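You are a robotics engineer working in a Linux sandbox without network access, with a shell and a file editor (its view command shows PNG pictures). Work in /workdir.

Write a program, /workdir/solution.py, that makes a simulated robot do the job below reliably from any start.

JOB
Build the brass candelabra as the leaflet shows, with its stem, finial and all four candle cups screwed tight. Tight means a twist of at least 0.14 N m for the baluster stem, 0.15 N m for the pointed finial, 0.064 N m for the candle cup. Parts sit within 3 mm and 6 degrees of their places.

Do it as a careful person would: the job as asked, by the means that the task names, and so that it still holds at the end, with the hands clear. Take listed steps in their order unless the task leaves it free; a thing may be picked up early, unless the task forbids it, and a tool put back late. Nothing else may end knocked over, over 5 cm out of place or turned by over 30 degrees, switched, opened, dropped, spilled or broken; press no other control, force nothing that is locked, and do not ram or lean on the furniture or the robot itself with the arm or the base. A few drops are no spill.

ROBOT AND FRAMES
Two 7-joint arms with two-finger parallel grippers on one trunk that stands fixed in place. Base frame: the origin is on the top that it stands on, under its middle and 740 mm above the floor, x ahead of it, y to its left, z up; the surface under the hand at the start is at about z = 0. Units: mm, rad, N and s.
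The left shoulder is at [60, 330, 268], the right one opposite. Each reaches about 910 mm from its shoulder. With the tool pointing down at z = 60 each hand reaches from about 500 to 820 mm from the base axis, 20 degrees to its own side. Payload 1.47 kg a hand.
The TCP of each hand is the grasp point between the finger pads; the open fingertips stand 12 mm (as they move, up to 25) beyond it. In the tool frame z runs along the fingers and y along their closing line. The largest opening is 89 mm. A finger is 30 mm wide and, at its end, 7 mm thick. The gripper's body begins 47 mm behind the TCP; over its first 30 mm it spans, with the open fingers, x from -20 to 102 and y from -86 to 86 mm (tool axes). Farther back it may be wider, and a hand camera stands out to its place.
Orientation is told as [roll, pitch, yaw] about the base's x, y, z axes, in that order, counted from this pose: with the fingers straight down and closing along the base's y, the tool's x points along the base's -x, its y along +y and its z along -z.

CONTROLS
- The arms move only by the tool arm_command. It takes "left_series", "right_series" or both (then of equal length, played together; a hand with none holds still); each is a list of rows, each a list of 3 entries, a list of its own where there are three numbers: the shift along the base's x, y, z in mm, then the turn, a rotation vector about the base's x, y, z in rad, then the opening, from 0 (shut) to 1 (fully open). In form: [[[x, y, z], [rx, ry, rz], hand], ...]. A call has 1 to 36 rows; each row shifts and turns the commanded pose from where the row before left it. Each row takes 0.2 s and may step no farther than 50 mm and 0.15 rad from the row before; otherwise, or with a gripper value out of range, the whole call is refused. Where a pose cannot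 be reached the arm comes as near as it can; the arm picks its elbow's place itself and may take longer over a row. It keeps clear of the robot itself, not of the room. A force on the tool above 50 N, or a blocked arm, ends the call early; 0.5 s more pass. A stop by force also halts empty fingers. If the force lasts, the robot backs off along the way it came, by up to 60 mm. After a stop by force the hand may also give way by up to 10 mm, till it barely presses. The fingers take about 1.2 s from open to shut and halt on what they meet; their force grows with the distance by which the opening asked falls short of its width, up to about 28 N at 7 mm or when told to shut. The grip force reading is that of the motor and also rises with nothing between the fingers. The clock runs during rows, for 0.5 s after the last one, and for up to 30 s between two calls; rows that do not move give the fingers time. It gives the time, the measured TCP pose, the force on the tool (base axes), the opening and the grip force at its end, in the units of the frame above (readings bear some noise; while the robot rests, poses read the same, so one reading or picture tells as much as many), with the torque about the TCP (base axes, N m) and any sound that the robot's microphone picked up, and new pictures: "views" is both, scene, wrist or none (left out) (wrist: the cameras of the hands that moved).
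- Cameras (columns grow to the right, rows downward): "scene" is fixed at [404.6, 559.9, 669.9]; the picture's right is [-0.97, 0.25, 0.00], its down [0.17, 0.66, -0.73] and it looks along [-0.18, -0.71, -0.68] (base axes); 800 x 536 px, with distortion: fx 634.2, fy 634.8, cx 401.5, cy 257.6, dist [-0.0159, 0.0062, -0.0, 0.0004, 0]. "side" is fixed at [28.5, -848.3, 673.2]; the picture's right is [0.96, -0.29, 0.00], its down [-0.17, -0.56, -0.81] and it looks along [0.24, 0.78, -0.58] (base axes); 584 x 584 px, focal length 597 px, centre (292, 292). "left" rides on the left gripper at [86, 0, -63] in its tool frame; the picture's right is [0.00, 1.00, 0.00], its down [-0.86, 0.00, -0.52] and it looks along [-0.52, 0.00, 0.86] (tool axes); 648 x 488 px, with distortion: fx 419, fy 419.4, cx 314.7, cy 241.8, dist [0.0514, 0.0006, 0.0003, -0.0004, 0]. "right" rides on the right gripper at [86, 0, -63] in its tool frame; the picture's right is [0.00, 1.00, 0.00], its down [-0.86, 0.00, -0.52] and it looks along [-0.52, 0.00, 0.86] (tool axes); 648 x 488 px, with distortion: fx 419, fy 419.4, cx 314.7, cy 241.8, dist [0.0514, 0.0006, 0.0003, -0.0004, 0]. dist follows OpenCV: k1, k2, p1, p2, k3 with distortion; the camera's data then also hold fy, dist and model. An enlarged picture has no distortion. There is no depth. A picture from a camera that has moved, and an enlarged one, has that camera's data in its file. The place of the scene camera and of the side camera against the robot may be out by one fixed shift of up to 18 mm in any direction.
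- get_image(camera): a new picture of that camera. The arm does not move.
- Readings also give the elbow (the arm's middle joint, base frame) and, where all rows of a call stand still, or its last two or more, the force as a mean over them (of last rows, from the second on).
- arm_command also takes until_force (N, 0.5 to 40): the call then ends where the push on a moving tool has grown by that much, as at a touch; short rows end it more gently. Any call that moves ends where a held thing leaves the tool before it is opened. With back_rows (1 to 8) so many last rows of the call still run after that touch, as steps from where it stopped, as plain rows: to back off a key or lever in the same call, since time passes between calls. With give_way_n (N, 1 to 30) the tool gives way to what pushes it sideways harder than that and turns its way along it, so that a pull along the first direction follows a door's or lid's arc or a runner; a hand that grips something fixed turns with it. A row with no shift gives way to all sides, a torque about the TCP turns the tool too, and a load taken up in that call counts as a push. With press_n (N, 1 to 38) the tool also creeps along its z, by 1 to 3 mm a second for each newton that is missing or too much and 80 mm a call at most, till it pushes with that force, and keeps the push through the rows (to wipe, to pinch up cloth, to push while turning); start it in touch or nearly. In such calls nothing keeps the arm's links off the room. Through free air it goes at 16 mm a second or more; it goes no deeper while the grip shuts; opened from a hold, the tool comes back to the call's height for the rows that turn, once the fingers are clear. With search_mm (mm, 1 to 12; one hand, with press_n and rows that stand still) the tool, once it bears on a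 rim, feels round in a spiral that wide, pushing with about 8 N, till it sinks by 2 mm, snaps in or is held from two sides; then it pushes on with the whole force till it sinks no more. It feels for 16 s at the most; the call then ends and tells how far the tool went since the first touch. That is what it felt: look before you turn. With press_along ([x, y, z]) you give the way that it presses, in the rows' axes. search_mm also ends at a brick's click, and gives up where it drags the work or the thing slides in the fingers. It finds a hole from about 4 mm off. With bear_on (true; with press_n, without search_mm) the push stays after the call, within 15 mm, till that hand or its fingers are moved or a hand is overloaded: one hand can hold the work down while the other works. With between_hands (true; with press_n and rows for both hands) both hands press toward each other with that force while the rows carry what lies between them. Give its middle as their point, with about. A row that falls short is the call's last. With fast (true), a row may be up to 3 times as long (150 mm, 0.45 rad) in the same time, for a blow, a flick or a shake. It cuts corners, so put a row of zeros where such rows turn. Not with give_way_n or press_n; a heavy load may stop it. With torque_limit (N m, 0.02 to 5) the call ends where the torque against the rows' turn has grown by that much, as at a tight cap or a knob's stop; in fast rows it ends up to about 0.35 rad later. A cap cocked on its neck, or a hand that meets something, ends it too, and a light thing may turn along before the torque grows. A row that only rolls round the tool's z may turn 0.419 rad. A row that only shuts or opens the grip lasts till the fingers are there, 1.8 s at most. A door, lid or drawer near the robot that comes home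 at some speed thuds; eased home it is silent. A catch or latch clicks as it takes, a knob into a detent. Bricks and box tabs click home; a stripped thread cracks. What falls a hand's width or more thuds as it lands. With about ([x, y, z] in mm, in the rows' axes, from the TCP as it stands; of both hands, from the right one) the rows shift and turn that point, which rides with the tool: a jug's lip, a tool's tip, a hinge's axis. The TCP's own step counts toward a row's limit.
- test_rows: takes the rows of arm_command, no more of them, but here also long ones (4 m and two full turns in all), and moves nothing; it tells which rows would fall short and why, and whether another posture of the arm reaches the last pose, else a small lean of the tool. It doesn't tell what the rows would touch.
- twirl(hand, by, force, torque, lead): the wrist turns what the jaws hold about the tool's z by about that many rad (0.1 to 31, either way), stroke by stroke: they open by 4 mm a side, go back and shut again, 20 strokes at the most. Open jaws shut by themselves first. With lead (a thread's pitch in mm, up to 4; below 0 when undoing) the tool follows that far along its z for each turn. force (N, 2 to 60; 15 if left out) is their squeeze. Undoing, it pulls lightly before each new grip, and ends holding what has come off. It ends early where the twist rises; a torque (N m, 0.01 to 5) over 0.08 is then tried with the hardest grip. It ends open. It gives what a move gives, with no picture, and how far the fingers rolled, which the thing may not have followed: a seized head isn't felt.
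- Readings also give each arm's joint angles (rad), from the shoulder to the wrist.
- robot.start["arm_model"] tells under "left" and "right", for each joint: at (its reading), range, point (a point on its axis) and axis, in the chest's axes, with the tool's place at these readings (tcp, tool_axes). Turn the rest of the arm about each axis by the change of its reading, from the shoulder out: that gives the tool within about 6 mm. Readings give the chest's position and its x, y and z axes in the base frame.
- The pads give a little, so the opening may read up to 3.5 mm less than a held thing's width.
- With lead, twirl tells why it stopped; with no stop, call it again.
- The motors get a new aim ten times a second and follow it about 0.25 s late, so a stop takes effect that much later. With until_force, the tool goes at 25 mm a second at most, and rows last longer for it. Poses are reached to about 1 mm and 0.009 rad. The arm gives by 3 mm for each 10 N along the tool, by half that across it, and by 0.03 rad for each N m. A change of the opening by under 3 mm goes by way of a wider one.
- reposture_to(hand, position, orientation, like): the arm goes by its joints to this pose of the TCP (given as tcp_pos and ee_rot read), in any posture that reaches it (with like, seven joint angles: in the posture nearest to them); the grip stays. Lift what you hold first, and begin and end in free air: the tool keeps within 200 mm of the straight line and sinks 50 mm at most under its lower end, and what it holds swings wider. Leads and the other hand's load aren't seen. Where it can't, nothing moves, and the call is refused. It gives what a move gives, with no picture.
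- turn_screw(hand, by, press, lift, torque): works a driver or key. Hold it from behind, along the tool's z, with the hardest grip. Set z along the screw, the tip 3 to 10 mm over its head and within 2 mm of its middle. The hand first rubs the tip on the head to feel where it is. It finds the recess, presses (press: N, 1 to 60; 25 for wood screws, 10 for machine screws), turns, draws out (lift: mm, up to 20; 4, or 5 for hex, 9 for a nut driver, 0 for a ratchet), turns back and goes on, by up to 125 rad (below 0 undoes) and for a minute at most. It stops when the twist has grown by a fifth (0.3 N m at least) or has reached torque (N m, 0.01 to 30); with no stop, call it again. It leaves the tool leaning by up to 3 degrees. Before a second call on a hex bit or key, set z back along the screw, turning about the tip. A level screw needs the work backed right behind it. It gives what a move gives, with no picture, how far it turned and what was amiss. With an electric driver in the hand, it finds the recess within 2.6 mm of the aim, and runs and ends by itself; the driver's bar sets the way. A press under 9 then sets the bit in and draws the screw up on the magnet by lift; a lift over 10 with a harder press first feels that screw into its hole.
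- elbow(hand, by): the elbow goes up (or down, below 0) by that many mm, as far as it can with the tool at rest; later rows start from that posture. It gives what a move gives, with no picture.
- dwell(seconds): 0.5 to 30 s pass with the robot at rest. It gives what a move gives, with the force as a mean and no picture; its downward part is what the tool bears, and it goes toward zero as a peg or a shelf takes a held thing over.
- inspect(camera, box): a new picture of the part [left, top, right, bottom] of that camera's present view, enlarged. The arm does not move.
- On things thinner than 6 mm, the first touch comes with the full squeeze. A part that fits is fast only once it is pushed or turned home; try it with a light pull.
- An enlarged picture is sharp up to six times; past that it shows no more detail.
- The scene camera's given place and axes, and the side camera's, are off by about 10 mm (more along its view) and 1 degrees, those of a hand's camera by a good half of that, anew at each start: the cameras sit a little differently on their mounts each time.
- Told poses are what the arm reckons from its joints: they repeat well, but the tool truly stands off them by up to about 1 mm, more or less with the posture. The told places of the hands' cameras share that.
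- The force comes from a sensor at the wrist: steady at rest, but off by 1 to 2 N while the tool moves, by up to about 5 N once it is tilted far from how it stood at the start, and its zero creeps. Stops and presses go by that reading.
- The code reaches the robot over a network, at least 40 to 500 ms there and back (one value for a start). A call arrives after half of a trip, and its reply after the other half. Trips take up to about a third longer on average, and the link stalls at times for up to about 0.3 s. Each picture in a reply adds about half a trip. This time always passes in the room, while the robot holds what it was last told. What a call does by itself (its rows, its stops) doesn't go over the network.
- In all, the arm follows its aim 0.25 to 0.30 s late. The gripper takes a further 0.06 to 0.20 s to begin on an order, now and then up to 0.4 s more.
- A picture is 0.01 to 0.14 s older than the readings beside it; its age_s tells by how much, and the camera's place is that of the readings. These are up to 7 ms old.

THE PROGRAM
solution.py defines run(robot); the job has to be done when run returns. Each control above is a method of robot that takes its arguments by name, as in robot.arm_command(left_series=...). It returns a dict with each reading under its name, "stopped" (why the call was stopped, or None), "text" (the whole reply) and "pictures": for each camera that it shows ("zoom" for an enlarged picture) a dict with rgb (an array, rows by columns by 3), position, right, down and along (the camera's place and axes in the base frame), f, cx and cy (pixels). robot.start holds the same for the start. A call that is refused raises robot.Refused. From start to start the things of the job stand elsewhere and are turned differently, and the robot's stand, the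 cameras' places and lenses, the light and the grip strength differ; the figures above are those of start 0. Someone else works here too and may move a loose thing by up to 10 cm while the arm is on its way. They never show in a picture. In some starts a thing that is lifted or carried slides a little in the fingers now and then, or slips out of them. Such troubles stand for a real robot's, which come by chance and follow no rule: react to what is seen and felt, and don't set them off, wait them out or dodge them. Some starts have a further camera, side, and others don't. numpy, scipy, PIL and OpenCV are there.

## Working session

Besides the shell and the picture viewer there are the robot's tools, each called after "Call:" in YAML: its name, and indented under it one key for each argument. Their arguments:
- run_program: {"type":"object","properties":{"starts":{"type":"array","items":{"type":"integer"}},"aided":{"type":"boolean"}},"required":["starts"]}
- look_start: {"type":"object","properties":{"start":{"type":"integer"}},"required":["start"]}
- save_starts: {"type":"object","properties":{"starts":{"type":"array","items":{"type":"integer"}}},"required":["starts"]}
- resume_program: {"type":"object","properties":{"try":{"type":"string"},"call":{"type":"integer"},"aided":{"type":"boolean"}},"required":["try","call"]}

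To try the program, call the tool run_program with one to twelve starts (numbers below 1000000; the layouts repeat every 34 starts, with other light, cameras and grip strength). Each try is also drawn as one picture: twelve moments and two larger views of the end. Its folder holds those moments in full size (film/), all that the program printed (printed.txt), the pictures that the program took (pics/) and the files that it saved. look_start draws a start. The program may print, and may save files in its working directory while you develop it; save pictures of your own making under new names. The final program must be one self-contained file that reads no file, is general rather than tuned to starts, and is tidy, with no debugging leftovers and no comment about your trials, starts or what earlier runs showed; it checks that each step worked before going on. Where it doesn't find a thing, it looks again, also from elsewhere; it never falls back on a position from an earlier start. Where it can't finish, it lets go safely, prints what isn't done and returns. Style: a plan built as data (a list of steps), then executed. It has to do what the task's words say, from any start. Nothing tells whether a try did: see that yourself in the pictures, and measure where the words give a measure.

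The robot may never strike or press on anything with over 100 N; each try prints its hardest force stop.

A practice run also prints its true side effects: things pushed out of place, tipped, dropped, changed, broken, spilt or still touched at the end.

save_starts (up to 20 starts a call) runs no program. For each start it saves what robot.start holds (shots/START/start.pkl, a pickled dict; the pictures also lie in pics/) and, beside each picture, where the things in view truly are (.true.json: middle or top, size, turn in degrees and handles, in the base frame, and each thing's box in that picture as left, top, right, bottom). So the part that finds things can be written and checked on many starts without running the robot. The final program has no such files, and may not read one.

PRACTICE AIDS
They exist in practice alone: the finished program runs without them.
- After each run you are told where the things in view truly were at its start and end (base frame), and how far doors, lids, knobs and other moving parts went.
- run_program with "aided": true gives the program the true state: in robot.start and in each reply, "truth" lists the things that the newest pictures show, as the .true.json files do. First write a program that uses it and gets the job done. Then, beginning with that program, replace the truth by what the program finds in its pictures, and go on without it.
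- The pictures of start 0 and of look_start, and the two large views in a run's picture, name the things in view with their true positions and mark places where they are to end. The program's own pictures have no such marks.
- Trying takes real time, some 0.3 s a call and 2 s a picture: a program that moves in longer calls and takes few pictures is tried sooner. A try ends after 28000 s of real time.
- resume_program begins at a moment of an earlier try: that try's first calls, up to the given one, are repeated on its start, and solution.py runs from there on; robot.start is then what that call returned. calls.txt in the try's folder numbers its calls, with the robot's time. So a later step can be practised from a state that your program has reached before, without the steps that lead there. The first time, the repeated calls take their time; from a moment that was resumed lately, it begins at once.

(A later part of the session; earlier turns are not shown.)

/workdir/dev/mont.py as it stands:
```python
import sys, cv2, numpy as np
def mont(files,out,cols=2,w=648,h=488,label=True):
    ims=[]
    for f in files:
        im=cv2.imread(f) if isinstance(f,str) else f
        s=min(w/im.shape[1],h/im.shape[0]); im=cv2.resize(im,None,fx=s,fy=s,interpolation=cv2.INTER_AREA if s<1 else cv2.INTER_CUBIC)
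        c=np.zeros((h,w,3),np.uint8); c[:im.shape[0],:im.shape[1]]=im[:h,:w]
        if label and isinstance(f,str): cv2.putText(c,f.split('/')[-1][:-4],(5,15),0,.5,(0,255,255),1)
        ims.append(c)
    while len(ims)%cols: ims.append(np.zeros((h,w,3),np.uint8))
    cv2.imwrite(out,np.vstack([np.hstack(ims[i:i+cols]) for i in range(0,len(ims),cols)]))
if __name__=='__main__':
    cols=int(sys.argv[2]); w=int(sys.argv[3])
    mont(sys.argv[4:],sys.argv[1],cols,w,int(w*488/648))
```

View /workdir/view/a.png

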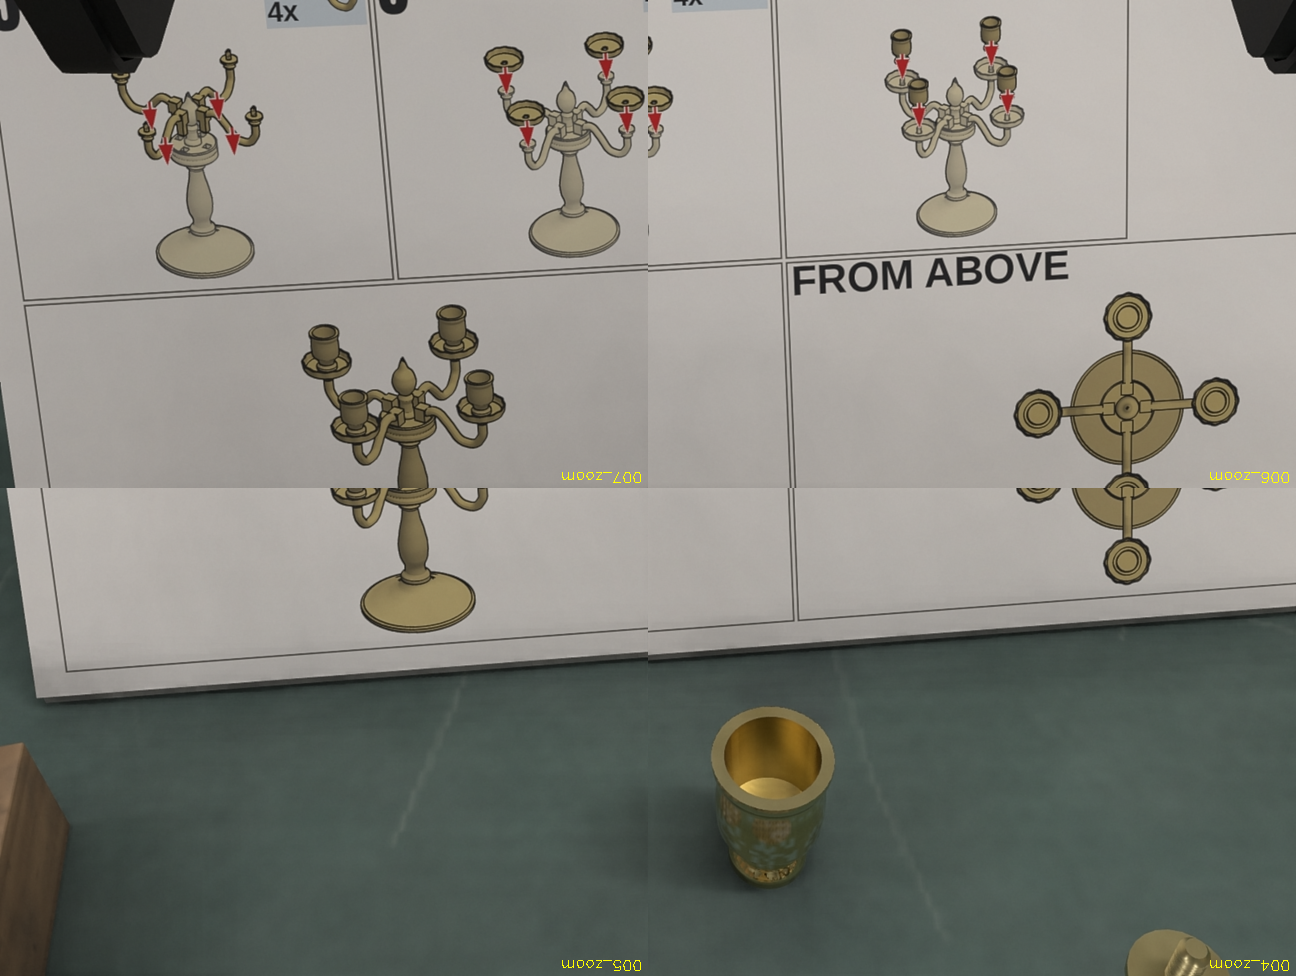

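View /workdir/view/b.png

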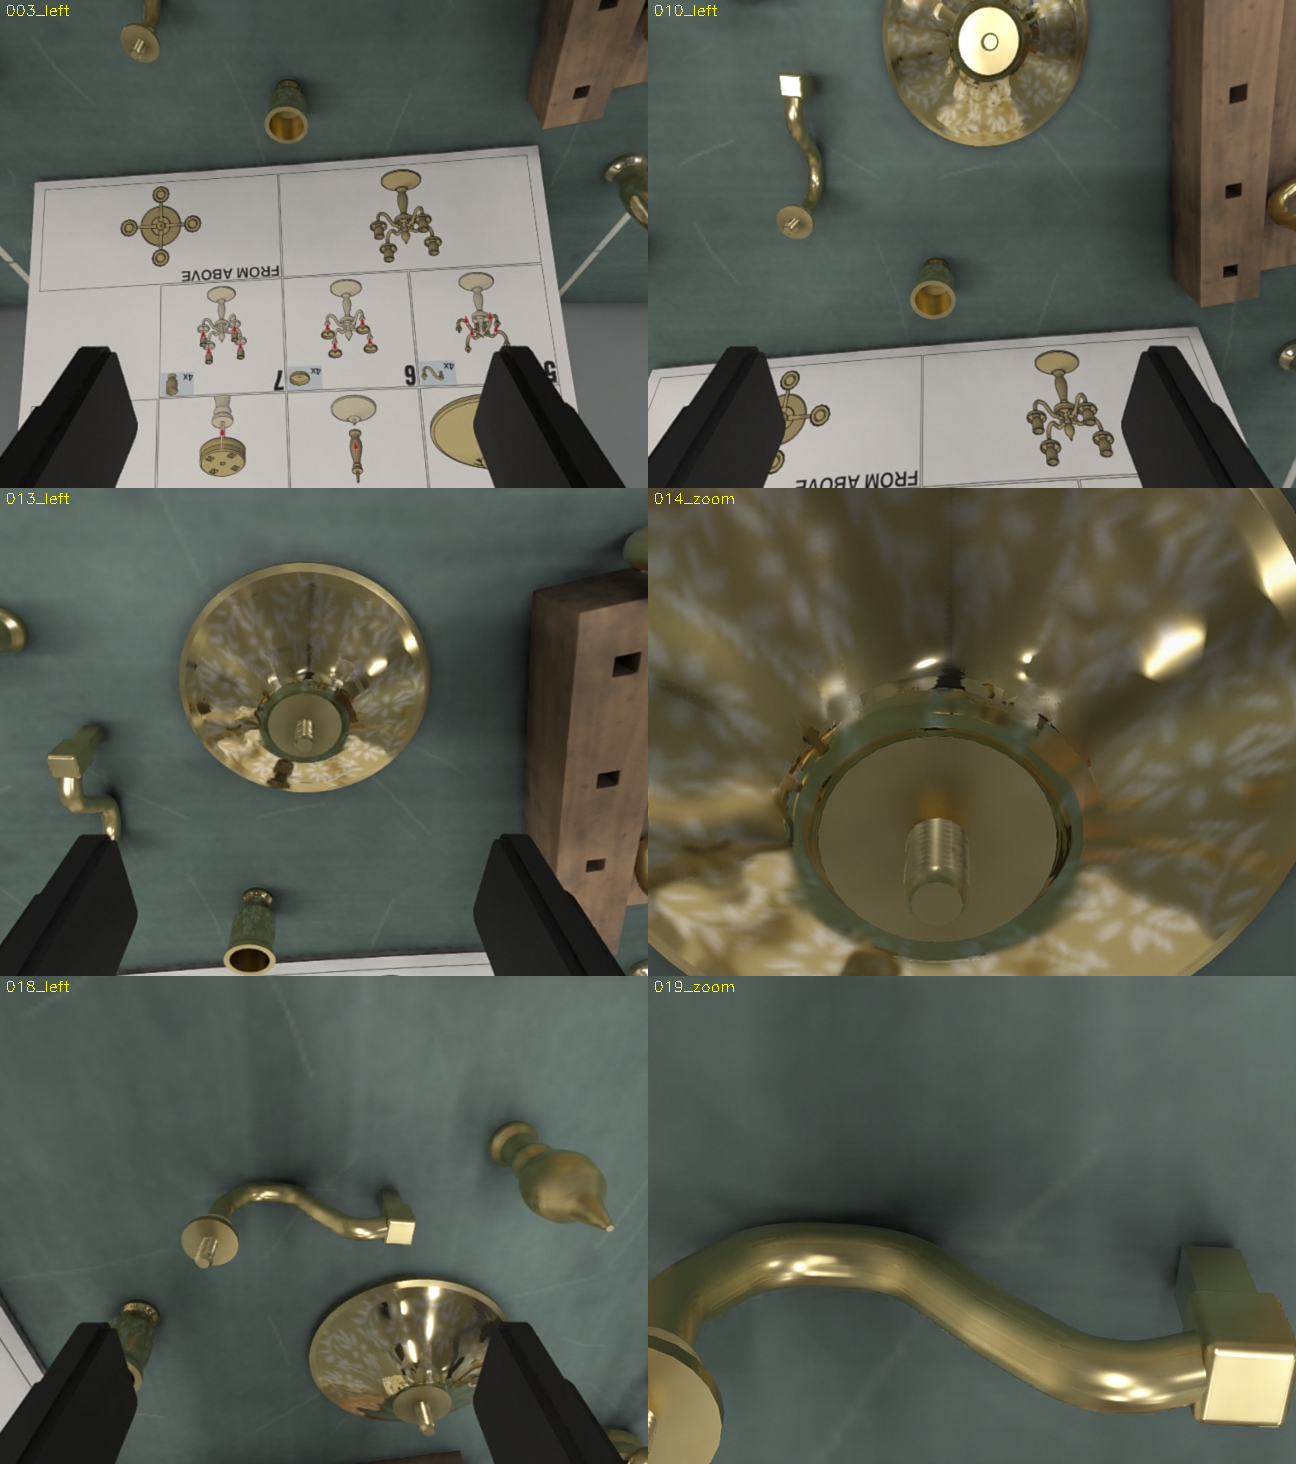

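```bash
cd /workdir; python3 -c "
import json,pickle,glob
import numpy as np
for s in range(0,40,3):
    st=pickle.load(open(f'shots/{s}/start.pkl','rb'))
    T=json.load(open(f'shots/{s}/pics/000_scene.true.json'))['things']
    p=st['pictures']
    print(s,list(p),[t['foot_top_z'] for t in T if 'foot' in t['name']],p['left']['f'],p['right']['f'],p['left']['cx'],p['left']['dist'],p['left']['rgb'].shape,p['scene']['position'],st['left_ee_rot'],st['chest position'])
    from scipy.spatial.transform import Rotation as Rot
    R=Rot.from_euler('xyz',st['left_ee_rot']).as_matrix()@np.diag([-1,1,-1.])
    print('    ',R.T@(p['left']['position']-st['left_tcp_pos']),R.T@p['left']['along'],st['left_joint angles'],st['right_joint angles'])
"
cat > dev/ex.py <<'EOF'
import numpy as np, pickle, time, os
from scipy.spatial.transform import Rotation as Rot
R0=np.diag([-1.,1.,-1.])
def rpy(r=0,p=0,y=0): return Rot.from_euler('xyz',[r,p,y]).as_matrix()@R0
def pose(r,h): return np.array(r[h+'_tcp_pos'],float), Rot.from_euler('xyz',r[h+'_ee_rot']).as_matrix()@R0
class Ex:
    def __init__(s,robot):
        s.r=robot; s.last=robot.start; s.cmd={h:list(pose(s.last,h)) for h in('left','right')}
        s.g={h:min(1,s.last[h+'_finger_gap']/89) for h in('left','right')}; s.pics=[]; s.t0=time.time()
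    def show(s,h,tag=''):
        r=s.last
        print(f"[{time.time()-s.t0:.0f}] {tag} t={r['t']} p={r[h+'_tcp_pos']} r={r[h+'_ee_rot']} F={r[h+'_force']} T={r[h+'_wrist_torque']} gap={r[h+'_finger_gap']} gf={r[h+'_grasp_force']} q={r[h+'_joint angles']} stop={r['stopped']}",
          [l for l in r['text'].split('\n') if not l.startswith(('left','right','chest','t:'))],flush=True)
    def rows(s,h,rows,tag='',**k):
        s.last=s.r.arm_command(**{h+'_series':rows},**k)
        if s.last['stopped'] or 'press_n' in k or 'give_way_n' in k: s.cmd[h]=list(pose(s.last,h))
        else:
            for d,w,g in rows:
                s.cmd[h][0]=s.cmd[h][0]+d; s.cmd[h][1]=Rot.from_rotvec(w).as_matrix()@s.cmd[h][1]
        s.g[h]=rows[-1][2]; s.show(h,tag); return s.last
    def go(s,h,p=None,R=None,g=None,step=45,still=0,tag='go',**k):
        p0,Ra=s.cmd[h]; p=p0 if p is None else np.array(p,float); R=Ra if R is None else R
        g=s.g[h] if g is None else g
        d=p-p0; w=Rot.from_matrix(R@Ra.T).as_rotvec()
        n=int(max(np.linalg.norm(d)/step,np.linalg.norm(w)/0.14))+1
        rows=[[(d/n).tolist(),(w/n).tolist(),g]]*n+[[[0,0,0],[0,0,0],g]]*still
        for i in range(0,len(rows),36): s.rows(h,rows[i:i+36],tag,**k)
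        return s.last
    def by(s,h,d,**k): return s.go(h,s.cmd[h][0]+d,**k)
    def grip(s,h,g): return s.rows(h,[[[0,0,0],[0,0,0],g]],'grip')
    def call(s,name,h,**k):
        s.last=getattr(s.r,name)(**(k if name=='dwell' else dict(k,hand=h)))
        if name!='dwell': s.cmd[h]=list(pose(s.last,h))
        s.show(h,name); return s.last
    def pic(s,cam,tag='',at=None,size=None,box=None):
        if at is not None:
            if cam in('left','right'):
                p,R=pose(s.last,cam); c=p+R@[86,0,-63]; A=R@np.array([[0,1,0],[-.8564,0,-.5163],[-.5163,0,.8564]]).T
                P=s.r.start['pictures'].get(cam) or dict(f=419,cx=320,cy=244)
            else:
                P=s.r.start['pictures'][cam]; c=P['position']; A=np.array([P['right'],P['down'],P['along']]).T
            x=A.T@(np.array(at)-c); u=P['f']*x[0]/x[2]+P['cx']; v=P['f']*x[1]/x[2]+P['cy']; r=P['f']*size/2/x[2]
            W,H=(648,488) if cam in('left','right') else (800,536)
            box=[int(max(0,u-r*4/3)),int(max(0,v-r)),int(min(W,u+r*4/3)),int(min(H,v+r))]
        r=s.r.get_image(camera=cam) if box is None else s.r.inspect(camera=cam,box=box)
        P=list(r['pictures'].values())[0]
        s.pics.append(dict(P,cam=cam,tag=tag,zoom=box is not None,state={k:v for k,v in s.last.items() if k not in('pictures','text')},truth=r.get('truth')))
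        print('  pic',len(s.pics)-1,cam,tag,box,flush=True)
        return P
    def save(s): pickle.dump(s.pics,open('pics.pkl','wb'))
EOF
cat > solution.py <<'EOF'
import sys; sys.path.insert(0,'/workdir/dev')
from ex import *
def run(robot):
    e=Ex(robot); L='left'
    try:
        # start 3: foot 261,86 hub 394,108 stem 479,197 cup 399,-46 arm 318,-65 (yaw -44) finial 162,-58
        e.go('right',[400,-450,300])
        for y in (-0.6,0.6,1.8,3.0):
            e.go(L,[330,40,230],rpy(0,0,y),still=2); e.pic(L,'cal')
        for r in ((0.35,0,1.5),(-0.35,0,1.5),(0,0.35,1.5),(0,-0.35,1.5)):
            e.go(L,[330,40,200],rpy(*r),still=2); e.pic(L,'cal')
        for y in (0,1.57,3.0):
            e.go(L,[261,86,120],rpy(0,0,y),still=2); e.pic(L,'foot'); e.pic(L,'foot',[261,86,35],60)
        for y in (1.57,0):
            e.go(L,[394,108,170],rpy(0,0,y)); e.go(L,[394,108,80],still=2); e.pic(L,'hub',[394,108,12],75)
        e.go(L,[394,108,170]); e.go(L,[318,-65,170],rpy(0,0,0.8))
        for d in ((0,0,90),(-50,-50,70)):
            e.go(L,np.array([318,-65,0])+d,still=2); e.pic(L,'arm',[318,-65,28],90)
        e.go(L,[318,-65,170],rpy(0,0,0))
        e.go(L,[360,-46,70],still=2); e.pic(L,'cup',[399,-46,21],60)
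        e.go(L,[360,-46,200]); e.go(L,[400,197,170],still=2); e.pic(L,'stem',[479,197,68],160)
        e.go(L,[350,100,250],still=2)
        for g in (1,.6,.3,0):
            e.grip(L,g); e.pic(L,'fingers')
        e.go('right',[278,-160,300],rpy(0,0,0));e.go('right',[278,-160,80],still=2); e.pic('right','pan',[278,-160,21],70)
    finally: e.save()
EOF
```

```text
0 ['scene', 'right', 'left', 'side'] [[0.0, 48.0]] 419.0 419.0 314.7 [ 0.0514  0.0006  0.0003 -0.0004  0.    ] (488, 648, 3) [404.6 559.9 669.9] [0.0, 0.0, 0.004] [0.3, -0.2, 268.0]
     [ 86.70450639  -0.95319052 -63.5       ] [-0.51659827 -0.0014664   0.8563    ] [0.822, 0.12, 0.066, 1.637, -0.007, 1.384, -2.25] [-0.977, -0.44, 0.279, 2.162, 0.119, 1.407, 2.398]
3 ['scene', 'right', 'left', 'side'] [[0.0, 48.0]] 419.0 419.0 314.7 [ 0.0514  0.0006  0.0003 -0.0004  0.    ] (488, 648, 3) [ -18.9 -404.7  829.6] [0.002, 0.0, 0.0] [0.0, 0.0, 268.0]
     [ 86.6          1.12819791 -64.0978718 ] [-5.1830000e-01 -6.1040106e-04  8.5520049e-01] [0.452, 0.037, 0.154, 1.944, -0.007, 1.161, -2.536] [1.257, -0.649, -0.998, 2.253, -0.553, 1.319, -2.623]
6 ['scene', 'right', 'left', 'side'] [[0.0, 48.0]] 419.0 419.0 314.7 [ 0.0514  0.0006  0.0003 -0.0004  0.    ] (488, 648, 3) [559.2 565.  627.1] [0.0, 0.0, 0.002] [-0.0, -0.0, 268.1]
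     [ 85.8036284   -1.72839631 -64.        ] [-5.17900564e-01 -2.35800909e-04  8.55400000e-01] [0.504, 0.213, 0.239, 1.737, -0.054, 1.199, -2.382] [-0.967, -0.433, 0.529, 2.066, 0.216, 1.459, 2.639]
9 ['scene', 'right', 'left', 'side'] [[0.0, 48.0]] 419.0 419.0 314.7 [ 0.0514  0.0006  0.0003 -0.0004  0.    ] (488, 648, 3) [ -44.9 -462.8  798.7] [0.0, 0.0, 0.0] [0.0, -0.0, 267.8]
     [ 86.6   0.9 -63.9] [-5.176e-01  1.000e-04  8.557e-01] [0.705, -0.122, -0.206, 2.107, -0.028, 1.154, -2.628] [1.18, -0.695, -0.843, 2.307, -0.51, 1.368, -2.562]
12 ['scene', 'right', 'left', 'side'] [[0.0, 48.0]] 419.0 419.0 314.7 [ 0.0514  0.0006  0.0003 -0.0004  0.    ] (488, 648, 3) [292.2 924.5 907. ] [-0.004, -0.002, 0.0] [0.1, 0.0, 268.0]
     [ 86.47242688  -1.05548521 -63.86936151] [-5.17289363e-01 -4.76632770e-04  8.55845043e-01] [0.621, -0.183, 0.068, 1.977, 0.014, 1.342, -2.457] [1.286, -0.785, -0.698, 2.143, -0.476, 1.646, -2.423]
15 ['scene', 'right', 'left', 'side'] [[0.0, 48.0]] 419.0 419.0 314.7 [ 0.0514  0.0006  0.0003 -0.0004  0.    ] (488, 648, 3) [-298.5 -441.1 1165.5] [0.0, 0.0, 0.0] [0.2, -0.1, 267.9]
     [ 85.4   1.  -64. ] [-5.159e-01  1.000e-04  8.567e-01] [1.054, -0.578, -0.41, 2.164, -0.22, 1.518, -2.424] [1.07, -0.52, -0.41, 2.131, -0.201, 1.496, -2.419]
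18 ['scene', 'right', 'left', 'side'] [[0.0, 48.0]] 419.0 419.0 314.7 [ 0.0514  0.0006  0.0003 -0.0004  0.    ] (488, 648, 3) [  64.5  -87.  1056.3] [-0.001, -0.001, 0.0] [-0.0, -0.0, 268.2]
     [ 85.83595706   0.73591374 -64.08663594] [-0.51624384  0.00085642  0.85641624] [0.401, 0.058, 0.22, 1.92, -0.014, 1.164, -2.515] [-1.257, -0.422, 0.744, 2.077, 0.286, 1.391, 2.531]
21 ['scene', 'right', 'left', 'side'] [[0.0, 48.0]] 419.0 419.0 314.7 [ 0.0514  0.0006  0.0003 -0.0004  0.    ] (488, 648, 3) [ -66.1 -362.5  869. ] [0.0, 0.0, 0.0] [-0.1, 0.0, 268.0]
     [ 86.4  -1.  -63.7] [-5.173e-01  4.000e-04  8.558e-01] [0.693, -0.225, -0.024, 2.091, -0.005, 1.276, -2.471] [1.241, -0.543, -1.037, 2.138, -0.476, 1.332, -2.745]
24 ['scene', 'right', 'left', 'side'] [[0.0, 48.0]] 419.0 419.0 314.7 [ 0.0514  0.0006  0.0003 -0.0004  0.    ] (488, 648, 3) [258.4 646.7 743.4] [0.0, 0.0, 0.0] [0.1, -0.0, 267.8]
     [ 85.8  -1.2 -63.8] [-5.169e-01 -2.000e-04  8.560e-01] [0.737, -0.136, -0.23, 2.054, -0.033, 1.22, -2.623] [1.087, -0.674, -0.651, 2.3, -0.393, 1.421, -2.532]
27 ['scene', 'right', 'left', 'side'] [[0.0, 48.0]] 419.0 419.0 314.7 [ 0.0514  0.0006  0.0003 -0.0004  0.    ] (488, 648, 3) [-168.7 -421.8  796.7] [-0.002, 0.0, 0.002] [0.2, 0.1, 267.9]
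     [ 86.1020278   -1.05499597 -63.59801721] [-5.17997164e-01 -2.25194778e-04  8.55402161e-01] [1.075, -0.503, -0.417, 2.152, -0.197, 1.457, -2.412] [1.429, -0.459, -0.876, 2.164, -0.361, 1.302, -2.433]
30 ['scene', 'right', 'left', 'side'] [[0.0, 48.0]] 419.0 419.0 314.7 [ 0.0514  0.0006  0.0003 -0.0004  0.    ] (488, 648, 3) [ 67.8 703.4 716.6] [0.0, 0.002, 0.002] [-0.0, 0.1, 268.0]
     [ 8.74282507e+01  7.46000836e-02 -6.40252717e+01] [-5.16915738e-01  7.69597087e-04  8.56067881e-01] [0.686, -0.274, -0.253, 2.14, -0.07, 1.271, -2.679] [1.068, -0.593, -0.426, 2.197, -0.234, 1.497, -2.414]
33 ['scene', 'right', 'left', 'side'] [[0.0, 48.0]] 419.0 419.0 314.7 [ 0.0514  0.0006  0.0003 -0.0004  0.    ] (488, 648, 3) [ 279.2 -898.8 1093.2] [0.0, 0.0, 0.0] [0.0, -0.0, 268.0]
     [ 86.2   1.2 -63.9] [-5.173e-01  2.000e-04  8.558e-01] [0.443, 0.105, 0.197, 1.939, -0.023, 1.1, -2.491] [-1.333, -0.391, 0.873, 2.14, 0.311, 1.276, 2.548]
36 ['scene', 'right', 'left', 'side'] [[0.0, 48.0]] 419.0 419.0 314.7 [ 0.0514  0.0006  0.0003 -0.0004  0.    ] (488, 648, 3) [124.8 944.3 492.8] [0.0, 0.0, 0.0] [0.1, -0.0, 267.9]
     [ 87.    0.7 -64.3] [-5.169e-01  3.000e-04  8.560e-01] [1.098, -0.538, -0.449, 2.225, -0.227, 1.414, -2.4] [0.822, -0.318, -0.178, 2.114, -0.058, 1.344, -2.477]
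39 ['scene', 'right', 'left', 'side'] [[0.0, 48.0]] 419.0 419.0 314.7 [ 0.0514  0.0006  0.0003 -0.0004  0.    ] (488, 648, 3) [137.1 603.3 632.9] [0.0, 0.0, 0.0] [0.0, -0.0, 267.9]
     [ 86.6  -1.4 -63.9] [-5.165e-01  3.000e-04  8.563e-01] [0.461, 0.009, 0.129, 1.923, -0.002, 1.21, -2.552] [1.29, -0.723, -0.733, 2.176, -0.457, 1.546, -2.433]
```

Call:
run_program:
  starts: [3]

```text
start 3: the program ran to its end; ended at 86 s after 56 calls; force stops 0; side effects: none; picture: runs/004_start3/film.png
truly, at the start (base frame, mm): candelabra foot middle [261.0, 86.0, 24.0], turned 93.0 degrees; arm hub middle [394.0, 108.0, 9.0], turned 74.0 degrees; scroll arm middle [153.0, -10.0, 28.0], turned 4.0 degrees; drip pan middle [278.0, -160.0, 21.0], turned -117.0 degrees; scroll arm middle [155.0, 185.0, 28.0], turned 173.0 degrees; drip pan middle [241.0, -231.0, 21.0], turned -117.0 degrees; scroll arm middle [318.0, -65.0, 28.0], turned -44.0 degrees; drip pan middle [349.0, -197.0, 21.0], turned -117.0 degrees; scroll arm middle [432.0, 306.0, 8.0], turned 30.0 degrees; drip pan middle [312.0, -268.0, 21.0], turned -117.0 degrees; baluster stem middle [479.0, 197.0, 68.0], turned 108.0 degrees; pointed finial middle [162.0, -58.0, 34.0], turned 74.0 degrees; candle cup middle [433.0, 32.0, 21.0], turned -8.0 degrees; candle cup middle [499.0, -250.0, 21.0], turned -170.0 degrees; candle cup middle [399.0, -46.0, 21.0], turned -3.0 degrees; candle cup middle [558.0, -235.0, 21.0], turned 83.0 degrees
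truly, at the end (base frame, mm): candelabra foot middle [261.0, 86.0, 24.0], turned 93.0 degrees; arm hub middle [394.0, 108.0, 9.0], turned 74.0 degrees; scroll arm middle [153.0, -10.0, 28.0], turned 4.0 degrees; drip pan middle [278.0, -160.0, 21.0], turned -117.0 degrees; scroll arm middle [155.0, 185.0, 28.0], turned 173.0 degrees; drip pan middle [241.0, -231.0, 21.0], turned -117.0 degrees; scroll arm middle [318.0, -65.0, 28.0], turned -44.0 degrees; drip pan middle [349.0, -197.0, 21.0], turned -117.0 degrees; scroll arm middle [432.0, 306.0, 8.0], turned 30.0 degrees; drip pan middle [312.0, -268.0, 21.0], turned -117.0 degrees; baluster stem middle [479.0, 197.0, 68.0], turned 108.0 degrees; pointed finial middle [162.0, -58.0, 34.0], turned 74.0 degrees; candle cup middle [433.0, 32.0, 21.0], turned -8.0 degrees; candle cup middle [499.0, -250.0, 21.0], turned -170.0 degrees; candle cup middle [399.0, -46.0, 21.0], turned -3.0 degrees; candle cup middle [558.0, -235.0, 21.0], turned 83.0 degrees
5.0, 69.8] r=[-0.002, -0.002, 0.798] F=[0.3, 0.0, -0.2] T=[-0.01, 0.05, 0.0] gap=88.9 gf=0.0 q=[0.532, 0.37, 0.618, 2.142, -0.326, 0.719, -0.977] stop=None []
  pic 17 left arm [165, 327, 459, 488]
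[103] go t=62.6 p=[317.8, -64.6, 169.6] r=[-0.005, -0.002, -0.007] F=[0.0, 0.1, -0.2] T=[-0.03, -0.01, 0.01] gap=88.9 gf=0.0 q=[0.211, 0.098, 0.798, 2.136, -0.086, 0.934, -2.093] stop=None []
[106] go t=64.5 p=[359.0, -46.1, 69.5] r=[-0.003, 0.0, -0.005] F=[0.2, -0.2, 0.1] T=[0.02, 0.03, 0.01] gap=88.9 gf=0.0 q=[0.239, 0.349, 0.672, 2.185, -0.333, 0.703, -2.009] stop=None []
  pic 18 left cup [211, 294, 420, 451]
[109] go t=66.4 p=[359.5, -46.2, 200.0] r=[-0.005, -0.004, -0.003] F=[0.7, -0.1, -0.1] T=[0.01, 0.08, 0.0] gap=88.9 gf=0.0 q=[0.136, 0.084, 0.78, 2.054, -0.068, 1.021, -2.196] stop=None []
[112] go t=68.9 p=[399.1, 197.1, 169.7] r=[-0.003, 0.0, -0.003] F=[0.2, -0.1, 0.0] T=[0.0, 0.03, 0.01] gap=88.9 gf=0.1 q=[-0.035, -0.304, 0.394, 2.506, 0.148, 0.922, -2.894] stop=None []
  pic 19 left stem [118, 199, 512, 488]
[117] go t=71.5 p=[349.5, 99.8, 249.6] r=[-0.003, -0.002, -0.005] F=[0.2, -0.2, -0.2] T=[0.02, 0.03, 0.01] gap=88.9 gf=0.1 q=[0.059, -0.417, 0.536, 2.327, 0.227, 1.185, -2.674] stop=None []
[118] grip t=72.6 p=[349.6, 100.0, 249.5] r=[-0.003, 0.0, -0.005] F=[0.2, -0.2, -0.1] T=[0.02, 0.03, 0.0] gap=88.9 gf=0.1 q=[0.059, -0.415, 0.536, 2.327, 0.227, 1.185, -2.676] stop=None []
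  pic 20 left fingers None
[121] grip t=74.8 p=[349.6, 100.0, 249.5] r=[-0.003, -0.002, -0.005] F=[0.2, -0.1, -0.2] T=[0.02, 0.04, 0.01] gap=52.6 gf=0.1 q=[0.059, -0.417, 0.536, 2.327, 0.227, 1.185, -2.676] stop=None []
  pic 21 left fingers None
[125] grip t=76.8 p=[349.6, 100.0, 249.4] r=[-0.003, -0.002, -0.005] F=[0.3, -0.2, -0.3] T=[0.01, 0.05, 0.0] gap=26.9 gf=0.1 q=[0.059, -0.417, 0.536, 2.327, 0.227, 1.185, -2.676] stop=None []
  pic 22 left fingers None
[129] grip t=78.7 p=[349.6, 100.0, 249.4] r=[-0.003, -0.002, -0.005] F=[0.0, -0.2, -0.1] T=[0.02, 0.0, 0.0] gap=0.0 gf=22.6 q=[0.059, -0.415, 0.536, 2.327, 0.227, 1.185, -2.676] stop=None []
  pic 23 left fingers None
[134] go t=82.3 p=[277.5, -159.8, 301.2] r=[0.0, 0.0, 0.0] F=[0.6, -0.5, 0.0] T=[0.08, 0.08, 0.01] gap=88.9 gf=0.0 q=[1.152, -0.763, -0.342, 2.426, -0.236, 1.45, -2.215] stop=None []
[139] go t=85.4 p=[277.8, -159.4, 80.3] r=[0.0, 0.0, 0.0] F=[0.5, -0.1, -0.2] T=[0.03, 0.06, 0.01] gap=88.9 gf=0.1 q=[1.124, -0.438, -0.532, 2.894, -0.36, 0.663, -2.222] stop=None []
  pic 24 right pan [181, 173, 444, 370]
```

```bash
cd /workdir; ls runs; cut -c1-250 runs/*start3/printed.txt | tail -12
```

```text
003_start0
004_start3
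[117] go t=71.5 p=[349.5, 99.8, 249.6] r=[-0.003, -0.002, -0.005] F=[0.2, -0.2, -0.2] T=[0.02, 0.03, 0.01] gap=88.9 gf=0.1 q=[0.059, -0.417, 0.536, 2.327, 0.227, 1.185, -2.674] stop=None []
[118] grip t=72.6 p=[349.6, 100.0, 249.5] r=[-0.003, 0.0, -0.005] F=[0.2, -0.2, -0.1] T=[0.02, 0.03, 0.0] gap=88.9 gf=0.1 q=[0.059, -0.415, 0.536, 2.327, 0.227, 1.185, -2.676] stop=None []
  pic 20 left fingers None
[121] grip t=74.8 p=[349.6, 100.0, 249.5] r=[-0.003, -0.002, -0.005] F=[0.2, -0.1, -0.2] T=[0.02, 0.04, 0.01] gap=52.6 gf=0.1 q=[0.059, -0.417, 0.536, 2.327, 0.227, 1.185, -2.676] stop=None []
  pic 21 left fingers None
[125] grip t=76.8 p=[349.6, 100.0, 249.4] r=[-0.003, -0.002, -0.005] F=[0.3, -0.2, -0.3] T=[0.01, 0.05, 0.0] gap=26.9 gf=0.1 q=[0.059, -0.417, 0.536, 2.327, 0.227, 1.185, -2.676] stop=None []
  pic 22 left fingers None
[129] grip t=78.7 p=[349.6, 100.0, 249.4] r=[-0.003, -0.002, -0.005] F=[0.0, -0.2, -0.1] T=[0.02, 0.0, 0.0] gap=0.0 gf=22.6 q=[0.059, -0.415, 0.536, 2.327, 0.227, 1.185, -2.676] stop=None []
  pic 23 left fingers None
[134] go t=82.3 p=[277.5, -159.8, 301.2] r=[0.0, 0.0, 0.0] F=[0.6, -0.5, 0.0] T=[0.08, 0.08, 0.01] gap=88.9 gf=0.0 q=[1.152, -0.763, -0.342, 2.426, -0.236, 1.45, -2.215] stop=None []
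[139] go t=85.4 p=[277.8, -159.4, 80.3] r=[0.0, 0.0, 0.0] F=[0.5, -0.1, -0.2] T=[0.03, 0.06, 0.01] gap=88.9 gf=0.1 q=[1.124, -0.438, -0.532, 2.894, -0.36, 0.663, -2.222] stop=None []
  pic 24 right pan [181, 173, 444, 370]
```

```bash
cd /workdir; cat > dev/pk.py <<'EOF'
import sys,pickle,cv2
sys.path.insert(0,'/workdir/dev')
from mont import mont
P=pickle.load(open(sys.argv[1]+'/pics.pkl','rb'))
cols=int(sys.argv[3]); w=int(sys.argv[4])
idx=[int(i) for i in sys.argv[5:]] or range(len(P))
ims=[]
for i in idx:
    im=P[i]['rgb'][:,:,::-1].copy(); cv2.putText(im,f"{i} {P[i].get('tag','')}",(5,22),0,.7,(0,255,255),2); ims.append(im)
mont(ims,sys.argv[2],cols,w,int(w*488/648))
EOF
python3 dev/pk.py runs/004_start3 view/a.png 3 540 9 11 14 15 16 18 19 24 23; grep -v pic runs/004_start3/printed.txt | cut -c1-75 | head -30
```

```text
[3] go t=2.4 p=[400.0, -449.5, 300.5] r=[0.0, 0.0, 0.0] F=[0.2, -0.3, -0.3]
[5] go t=4.7 p=[330.3, 39.8, 229.6] r=[-0.004, 0.004, -0.599] F=[0.1, -0.2,
[12] go t=8.2 p=[330.6, 39.9, 229.8] r=[-0.003, 0.002, 0.598] F=[0.1, -0.1,
[17] go t=11.9 p=[330.4, 39.5, 230.1] r=[-0.003, 0.002, 1.796] F=[0.1, 0.0,
[22] go t=15.4 p=[330.3, 39.7, 229.6] r=[-0.002, 0.002, 3.0] F=[0.2, -0.1, 
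[29] go t=19.4 p=[330.4, 39.9, 200.1] r=[0.35, -0.002, 1.497] F=[0.2, 0.1, 
[35] go t=22.3 p=[329.9, 39.5, 200.2] r=[-0.349, -0.003, 1.501] F=[0.1, 0.1
[39] go t=24.9 p=[330.2, 39.1, 200.7] r=[-0.002, 0.351, 1.498] F=[0.1, -0.2
[44] go t=27.6 p=[330.3, 39.5, 200.3] r=[-0.002, -0.349, 1.499] F=[-0.1, -0
[50] go t=31.6 p=[261.1, 85.7, 119.9] r=[0.002, 0.0, 0.0] F=[0.3, -0.1, 0.0
[59] go t=36.2 p=[261.3, 85.8, 120.1] r=[0.0, 0.0, 1.567] F=[0.2, 0.0, -0.1
[67] go t=40.6 p=[260.9, 85.9, 119.8] r=[-0.002, -0.002, 3.0] F=[0.0, 0.1, 
[74] go t=44.6 p=[394.0, 107.8, 169.6] r=[0.003, 0.002, 1.564] F=[0.3, -0.1
[77] go t=46.5 p=[394.0, 107.8, 79.0] r=[0.004, 0.002, 1.565] F=[0.1, -0.1,
[83] go t=50.2 p=[393.9, 107.7, 169.5] r=[-0.003, 0.002, -0.006] F=[0.2, 0.
[86] go t=52.1 p=[393.7, 107.9, 79.7] r=[-0.003, 0.002, -0.002] F=[0.3, -0.
[90] go t=54.1 p=[393.7, 107.7, 169.7] r=[-0.003, 0.0, -0.002] F=[0.0, 0.0,
[92] go t=56.1 p=[317.8, -65.1, 169.1] r=[-0.003, -0.003, 0.8] F=[0.4, 0.0,
[95] go t=57.9 p=[317.3, -64.8, 89.6] r=[-0.002, -0.002, 0.798] F=[0.2, -0.
[98] go t=60.0 p=[267.7, -115.0, 69.8] r=[-0.002, -0.002, 0.798] F=[0.3, 0.
[103] go t=62.6 p=[317.8, -64.6, 169.6] r=[-0.005, -0.002, -0.007] F=[0.0, 
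[106] go t=64.5 p=[359.0, -46.1, 69.5] r=[-0.003, 0.0, -0.005] F=[0.2, -0.2
[109] go t=66.4 p=[359.5, -46.2, 200.0] r=[-0.005, -0.004, -0.003] F=[0.7, 
[112] go t=68.9 p=[399.1, 197.1, 169.7] r=[-0.003, 0.0, -0.003] F=[0.2, -0.
[117] go t=71.5 p=[349.5, 99.8, 249.6] r=[-0.003, -0.002, -0.005] F=[0.2, -
[118] grip t=72.6 p=[349.6, 100.0, 249.5] r=[-0.003, 0.0, -0.005] F=[0.2, -
[121] grip t=74.8 p=[349.6, 100.0, 249.5] r=[-0.003, -0.002, -0.005] F=[0.2
[125] grip t=76.8 p=[349.6, 100.0, 249.4] r=[-0.003, -0.002, -0.005] F=[0.3
[129] grip t=78.7 p=[349.6, 100.0, 249.4] r=[-0.003, -0.002, -0.005] F=[0.0
[134] go t=82.3 p=[277.5, -159.8, 301.2] r=[0.0, 0.0, 0.0] F=[0.6, -0.5, 0.
```

View /workdir/view/a.png

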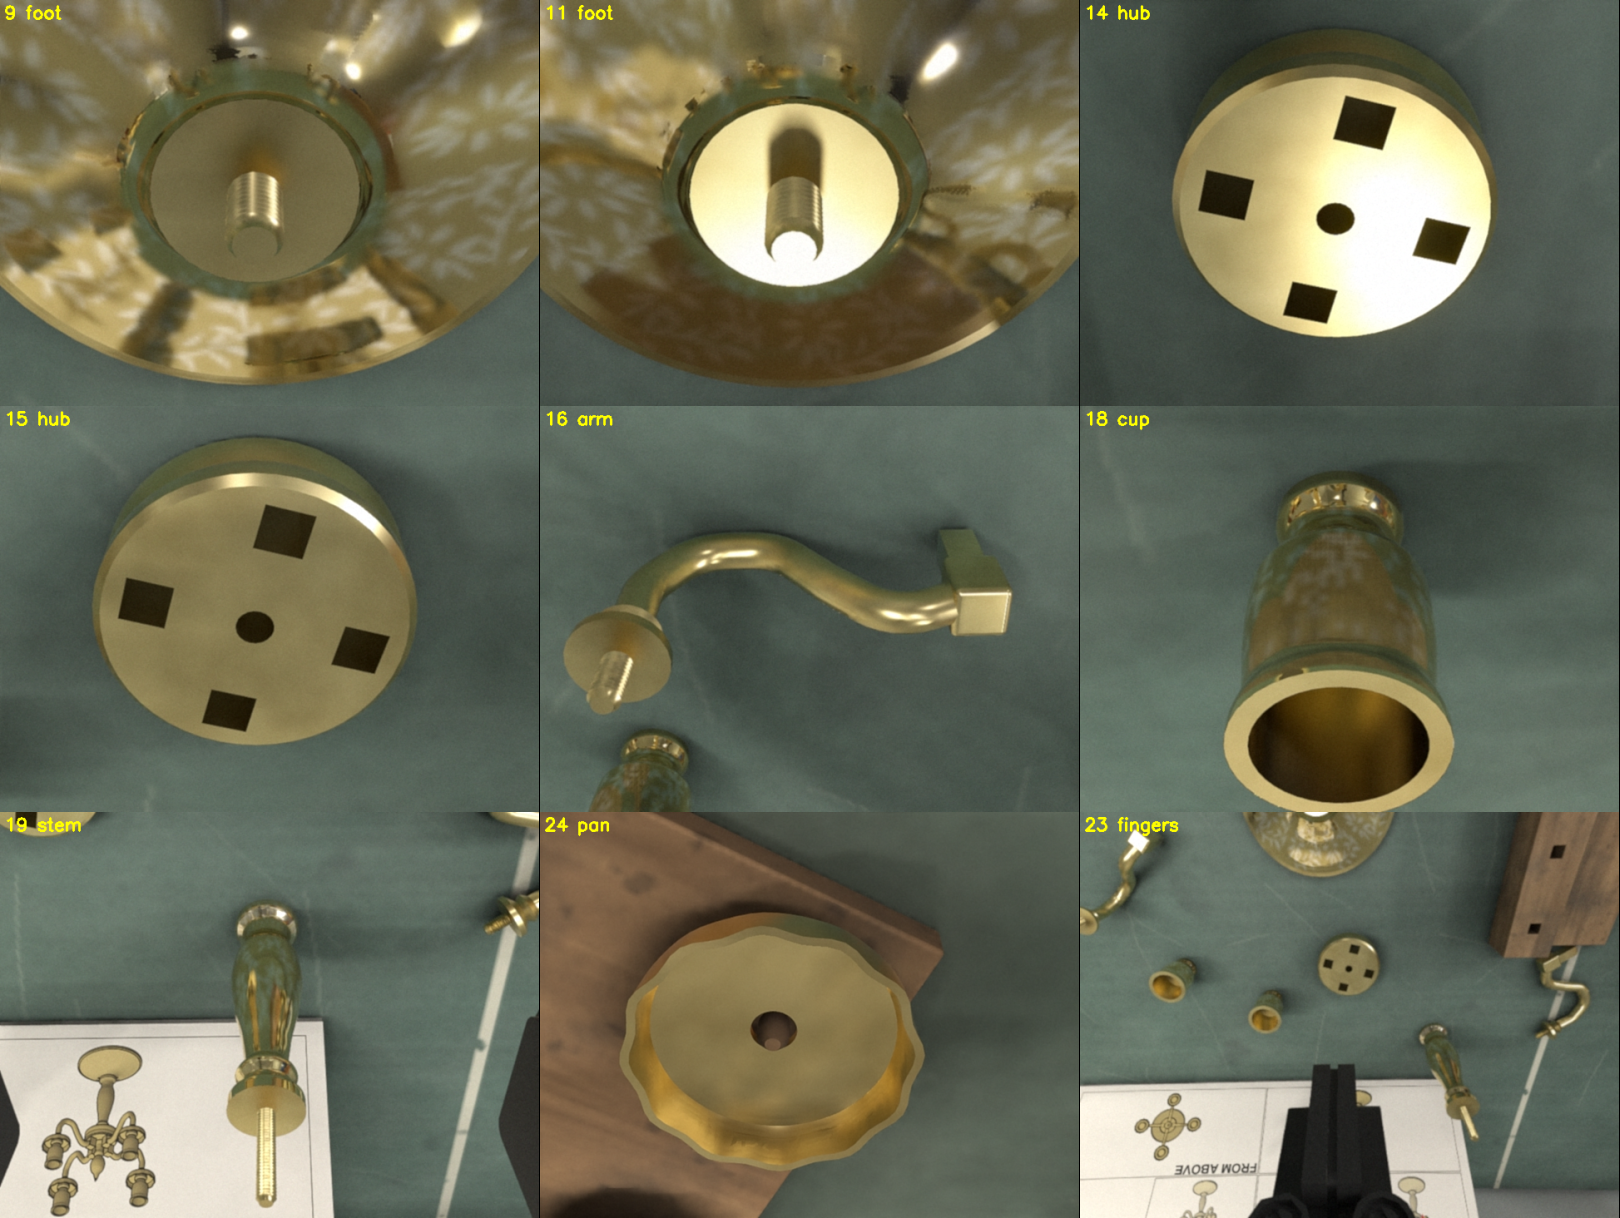

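```bash
cd /workdir; cat > dev/ba.py <<'EOF'
import sys,pickle,cv2,numpy as np,time
from scipy.spatial.transform import Rotation as Rot
from scipy.optimize import least_squares
sys.path.insert(0,'/workdir/dev')
from ex import pose
np.set_printoptions(precision=3,suppress=True,linewidth=160)
def axes(P):
    A=np.array([P['right'],P['down'],P['along']]).T
    u,_,v=np.linalg.svd(A); return u@v
def norm(P,uv):
    K=np.array([[P['f'],0,P['cx']],[0,P.get('fy',P['f']),P['cy']],[0,0,1]])
    return cv2.undistortPoints(np.asarray(uv,float).reshape(-1,1,2),K,np.asarray(P.get('dist',np.zeros(5)),float)).reshape(-1,2)
def match(Ps):
    sift=cv2.SIFT_create(contrastThreshold=0.01,enable_precise_upscale=True)
    F=[]
    for P in Ps:
        g=cv2.cvtColor(P['rgb'],cv2.COLOR_RGB2GRAY)
        k,d=sift.detectAndCompute(g,None); F.append((norm(P,[a.pt for a in k]),d))
    M=[]
    bf=cv2.BFMatcher()
    for i in range(len(Ps)):
        for j in range(i):
            m=[a for a,b in bf.knnMatch(F[i][1],F[j][1],k=2) if a.distance<.7*b.distance]
            for a in m: M.append((i,j,*F[i][0][a.queryIdx],*F[j][0][a.trainIdx]))
    return np.array(M)
def resid(x,Ps,M,free=False):
    dR=Rot.from_rotvec(x[3:6]/1000).as_matrix()
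    A=np.array([axes(P) for P in Ps]); C=np.array([P['position'] for P in Ps])+A@x[:3]; A=A@dR
    if free:
        y=x[6:].reshape(-1,6); C=C+y[:,:3]; A=Rot.from_rotvec(y[:,3:]/1000).as_matrix()@A
    i,j=M[:,0].astype(int),M[:,1].astype(int)
    a=np.einsum('nij,nj->ni',A[i],np.c_[M[:,2:4],np.ones(len(M))]); b=np.einsum('nij,nj->ni',A[j],np.c_[M[:,4:6],np.ones(len(M))])
    a/=np.linalg.norm(a,axis=1)[:,None]; b/=np.linalg.norm(b,axis=1)[:,None]
    n=np.cross(a,b); n/=np.linalg.norm(n,axis=1)[:,None]; t=C[j]-C[i]
    d=(t*n).sum(1); ab=(a*b).sum(1); s=((t*a).sum(1)-ab*(t*b).sum(1))/(1-ab**2)
    X=C[i]+a*s[:,None]
    return d/np.maximum(np.abs(s),60)*419,X
if __name__=='__main__':
    P=pickle.load(open(sys.argv[1]+'/pics.pkl','rb'))
    for p in P:
        t,R=pose(p['state'],p['cam']); print(p['cam'],R.T@(p['position']-t),Rot.from_matrix(R.T@axes(p)).as_rotvec(),p['f'],p['cx'],p['cy'])
    Ps=[p for p in P if p['cam']=='left' and not p['zoom']][:12]
    t=time.time(); M=match(Ps); print(len(M),time.time()-t)
    x=np.zeros(6); r,X=resid(x,Ps,M); M=M[(abs(r)<20)&(X[:,2]<200)&(X[:,2]>-30)]; print(len(M))
    for sc in(5,1,.3):
        x=least_squares(lambda x:resid(x,Ps,M)[0],x,loss='cauchy',f_scale=sc).x; r,X=resid(x,Ps,M); print(x,np.median(abs(r)),(abs(r)<1).sum())
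    z=X[abs(r)<.7,2]; print(np.histogram(z,np.arange(-4,4.1,.5)))
    x2=least_squares(lambda x:np.r_[resid(x,Ps,M,True)[0],x[6:]*.5],np.r_[x,np.zeros(6*len(Ps))],loss='cauchy',f_scale=.3).x
    r,X=resid(x2,Ps,M,True); print(x2[:6],np.median(abs(r))); print(x2[6:].reshape(-1,6))
    z=X[abs(r)<.7,2]; print(np.histogram(z,np.arange(-4,4.1,.5)))
EOF
python3 dev/ba.py runs/004_start3;  python3 dev/pk.py runs/004_start3 view/a.png 3 540 0 1 2 3 4 5 6 7 20
```

```text
left [ 87.083   0.647 -64.055] [-0.428 -0.425  1.53 ] 419.0 314.7 241.8
left [ 85.985   1.305 -63.832] [-0.427 -0.427  1.529] 419.0 314.7 241.8
left [ 85.111   0.092 -64.13 ] [-0.425 -0.428  1.53 ] 419.0 314.7 241.8
left [ 85.858  -1.035 -63.926] [-0.424 -0.428  1.53 ] 419.0 314.7 241.8
left [ 85.109   0.139 -63.79 ] [-0.427 -0.426  1.528] 419.0 314.7 241.8
left [ 85.241  -0.149 -63.855] [-0.427 -0.428  1.53 ] 419.0 314.7 241.8
left [ 85.43    0.447 -64.35 ] [-0.427 -0.429  1.531] 419.0 314.7 241.8
left [ 84.694   0.408 -63.49 ] [-0.427 -0.427  1.528] 419.0 314.7 241.8
left [ 86.6     1.127 -63.598] [-0.428 -0.424  1.53 ] 419.0 314.7 241.8
left [ 86.6     1.027 -63.598] [-0.428 -0.424  1.53 ] 1388.9 322.9 267.8
left [ 84.803   0.678 -64.1  ] [-0.426 -0.428  1.53 ] 419.0 314.7 241.8
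left [ 84.803   0.678 -64.1  ] [-0.426 -0.428  1.53 ] 1388.9 322.9 267.8
left [ 85.475  -1.22  -64.169] [-0.424 -0.425  1.53 ] 419.0 314.7 241.8
left [ 85.475  -1.22  -64.169] [-0.424 -0.425  1.53 ] 1389.4 326.1 267.8
left [ 85.231   0.562 -63.828] [-0.425 -0.43   1.529] 1014.5 326.6 201.3
left [ 86.43    1.036 -63.831] [-0.428 -0.426  1.53 ] 1018.5 323.0 203.4
left [ 85.635   1.165 -63.974] [-0.428 -0.427  1.531] 824.5 327.0 193.9
left [ 85.564   1.235 -63.674] [-0.427 -0.427  1.531] 931.3 329.6 -55.2
left [ 86.808   1.175 -63.704] [-0.428 -0.427  1.53 ] 1304.2 321.4 -158.3
left [ 86.604   0.948 -64.103] [-0.428 -0.427  1.532] 697.0 323.3 81.3
left [ 86.608   1.175 -63.904] [-0.429 -0.426  1.53 ] 419.0 314.7 241.8
left [ 86.58    1.174 -64.077] [-0.427 -0.425  1.53 ] 419.0 314.7 241.8
left [ 86.48    1.174 -64.177] [-0.427 -0.425  1.53 ] 419.0 314.7 241.8
left [ 86.48    1.175 -64.077] [-0.427 -0.425  1.53 ] 419.0 314.7 241.8
right [ 86.8   0.2 -63.5] [-0.428 -0.426  1.53 ] 1037.9 329.2 170.9
2989 2.0757083892822266
1915
[ 2.616  1.553  6.314  6.294 -0.186 13.2  ] 0.44403438574216103 1404
[ 2.605  1.596  6.21   6.387 -0.113 13.095] 0.4349741917356244 1408
[ 2.717  1.524  5.979  5.768 -0.542 12.97 ] 0.4372699212804569 1395
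(array([ 7,  2,  5,  1,  2,  6,  8,  3,  6,  7,  8,  7, 11,  7, 14,  6]), array([-4. , -3.5, -3. , -2.5, -2. , -1.5, -1. , -0.5,  0. ,  0.5,  1. ,  1.5,  2. ,  2.5,  3. ,  3.5,  4. ]))
[ 2.434  2.338  5.805  7.844  0.356 11.662] 0.3469459896019359
[[ 0.107  0.06  -0.405 -0.01  -0.429  0.041]
 [ 0.255 -0.045  0.04  -0.197  0.129  0.295]
 [-0.391 -0.078  0.064 -0.136 -0.092 -0.58 ]
 [ 0.018 -0.35   0.306  0.015 -0.061  0.165]
 [ 0.145  0.13  -0.234  0.023  3.631 -0.198]
 [-0.119  0.294 -0.042 -0.148  0.074 -0.04 ]
 [-0.018 -0.164 -0.004 -0.171 -0.056 -0.151]
 [-0.015  0.128  0.168  0.383  1.505 -0.15 ]
 [-0.319  0.068  0.139 -0.016 -0.051  1.395]
 [ 0.188 -0.198  0.144  0.004 -0.138  0.05 ]
 [ 0.079  0.278 -0.338  0.298  0.115  0.371]
 [-0.053 -0.132  0.014  0.07   0.062 -0.164]]
(array([ 3,  2,  1,  5,  3,  2,  4, 12,  3,  7, 10,  6, 11, 10,  8,  4]), array([-4. , -3.5, -3. , -2.5, -2. , -1.5, -1. , -0.5,  0. ,  0.5,  1. ,  1.5,  2. ,  2.5,  3. ,  3.5,  4. ]))
```

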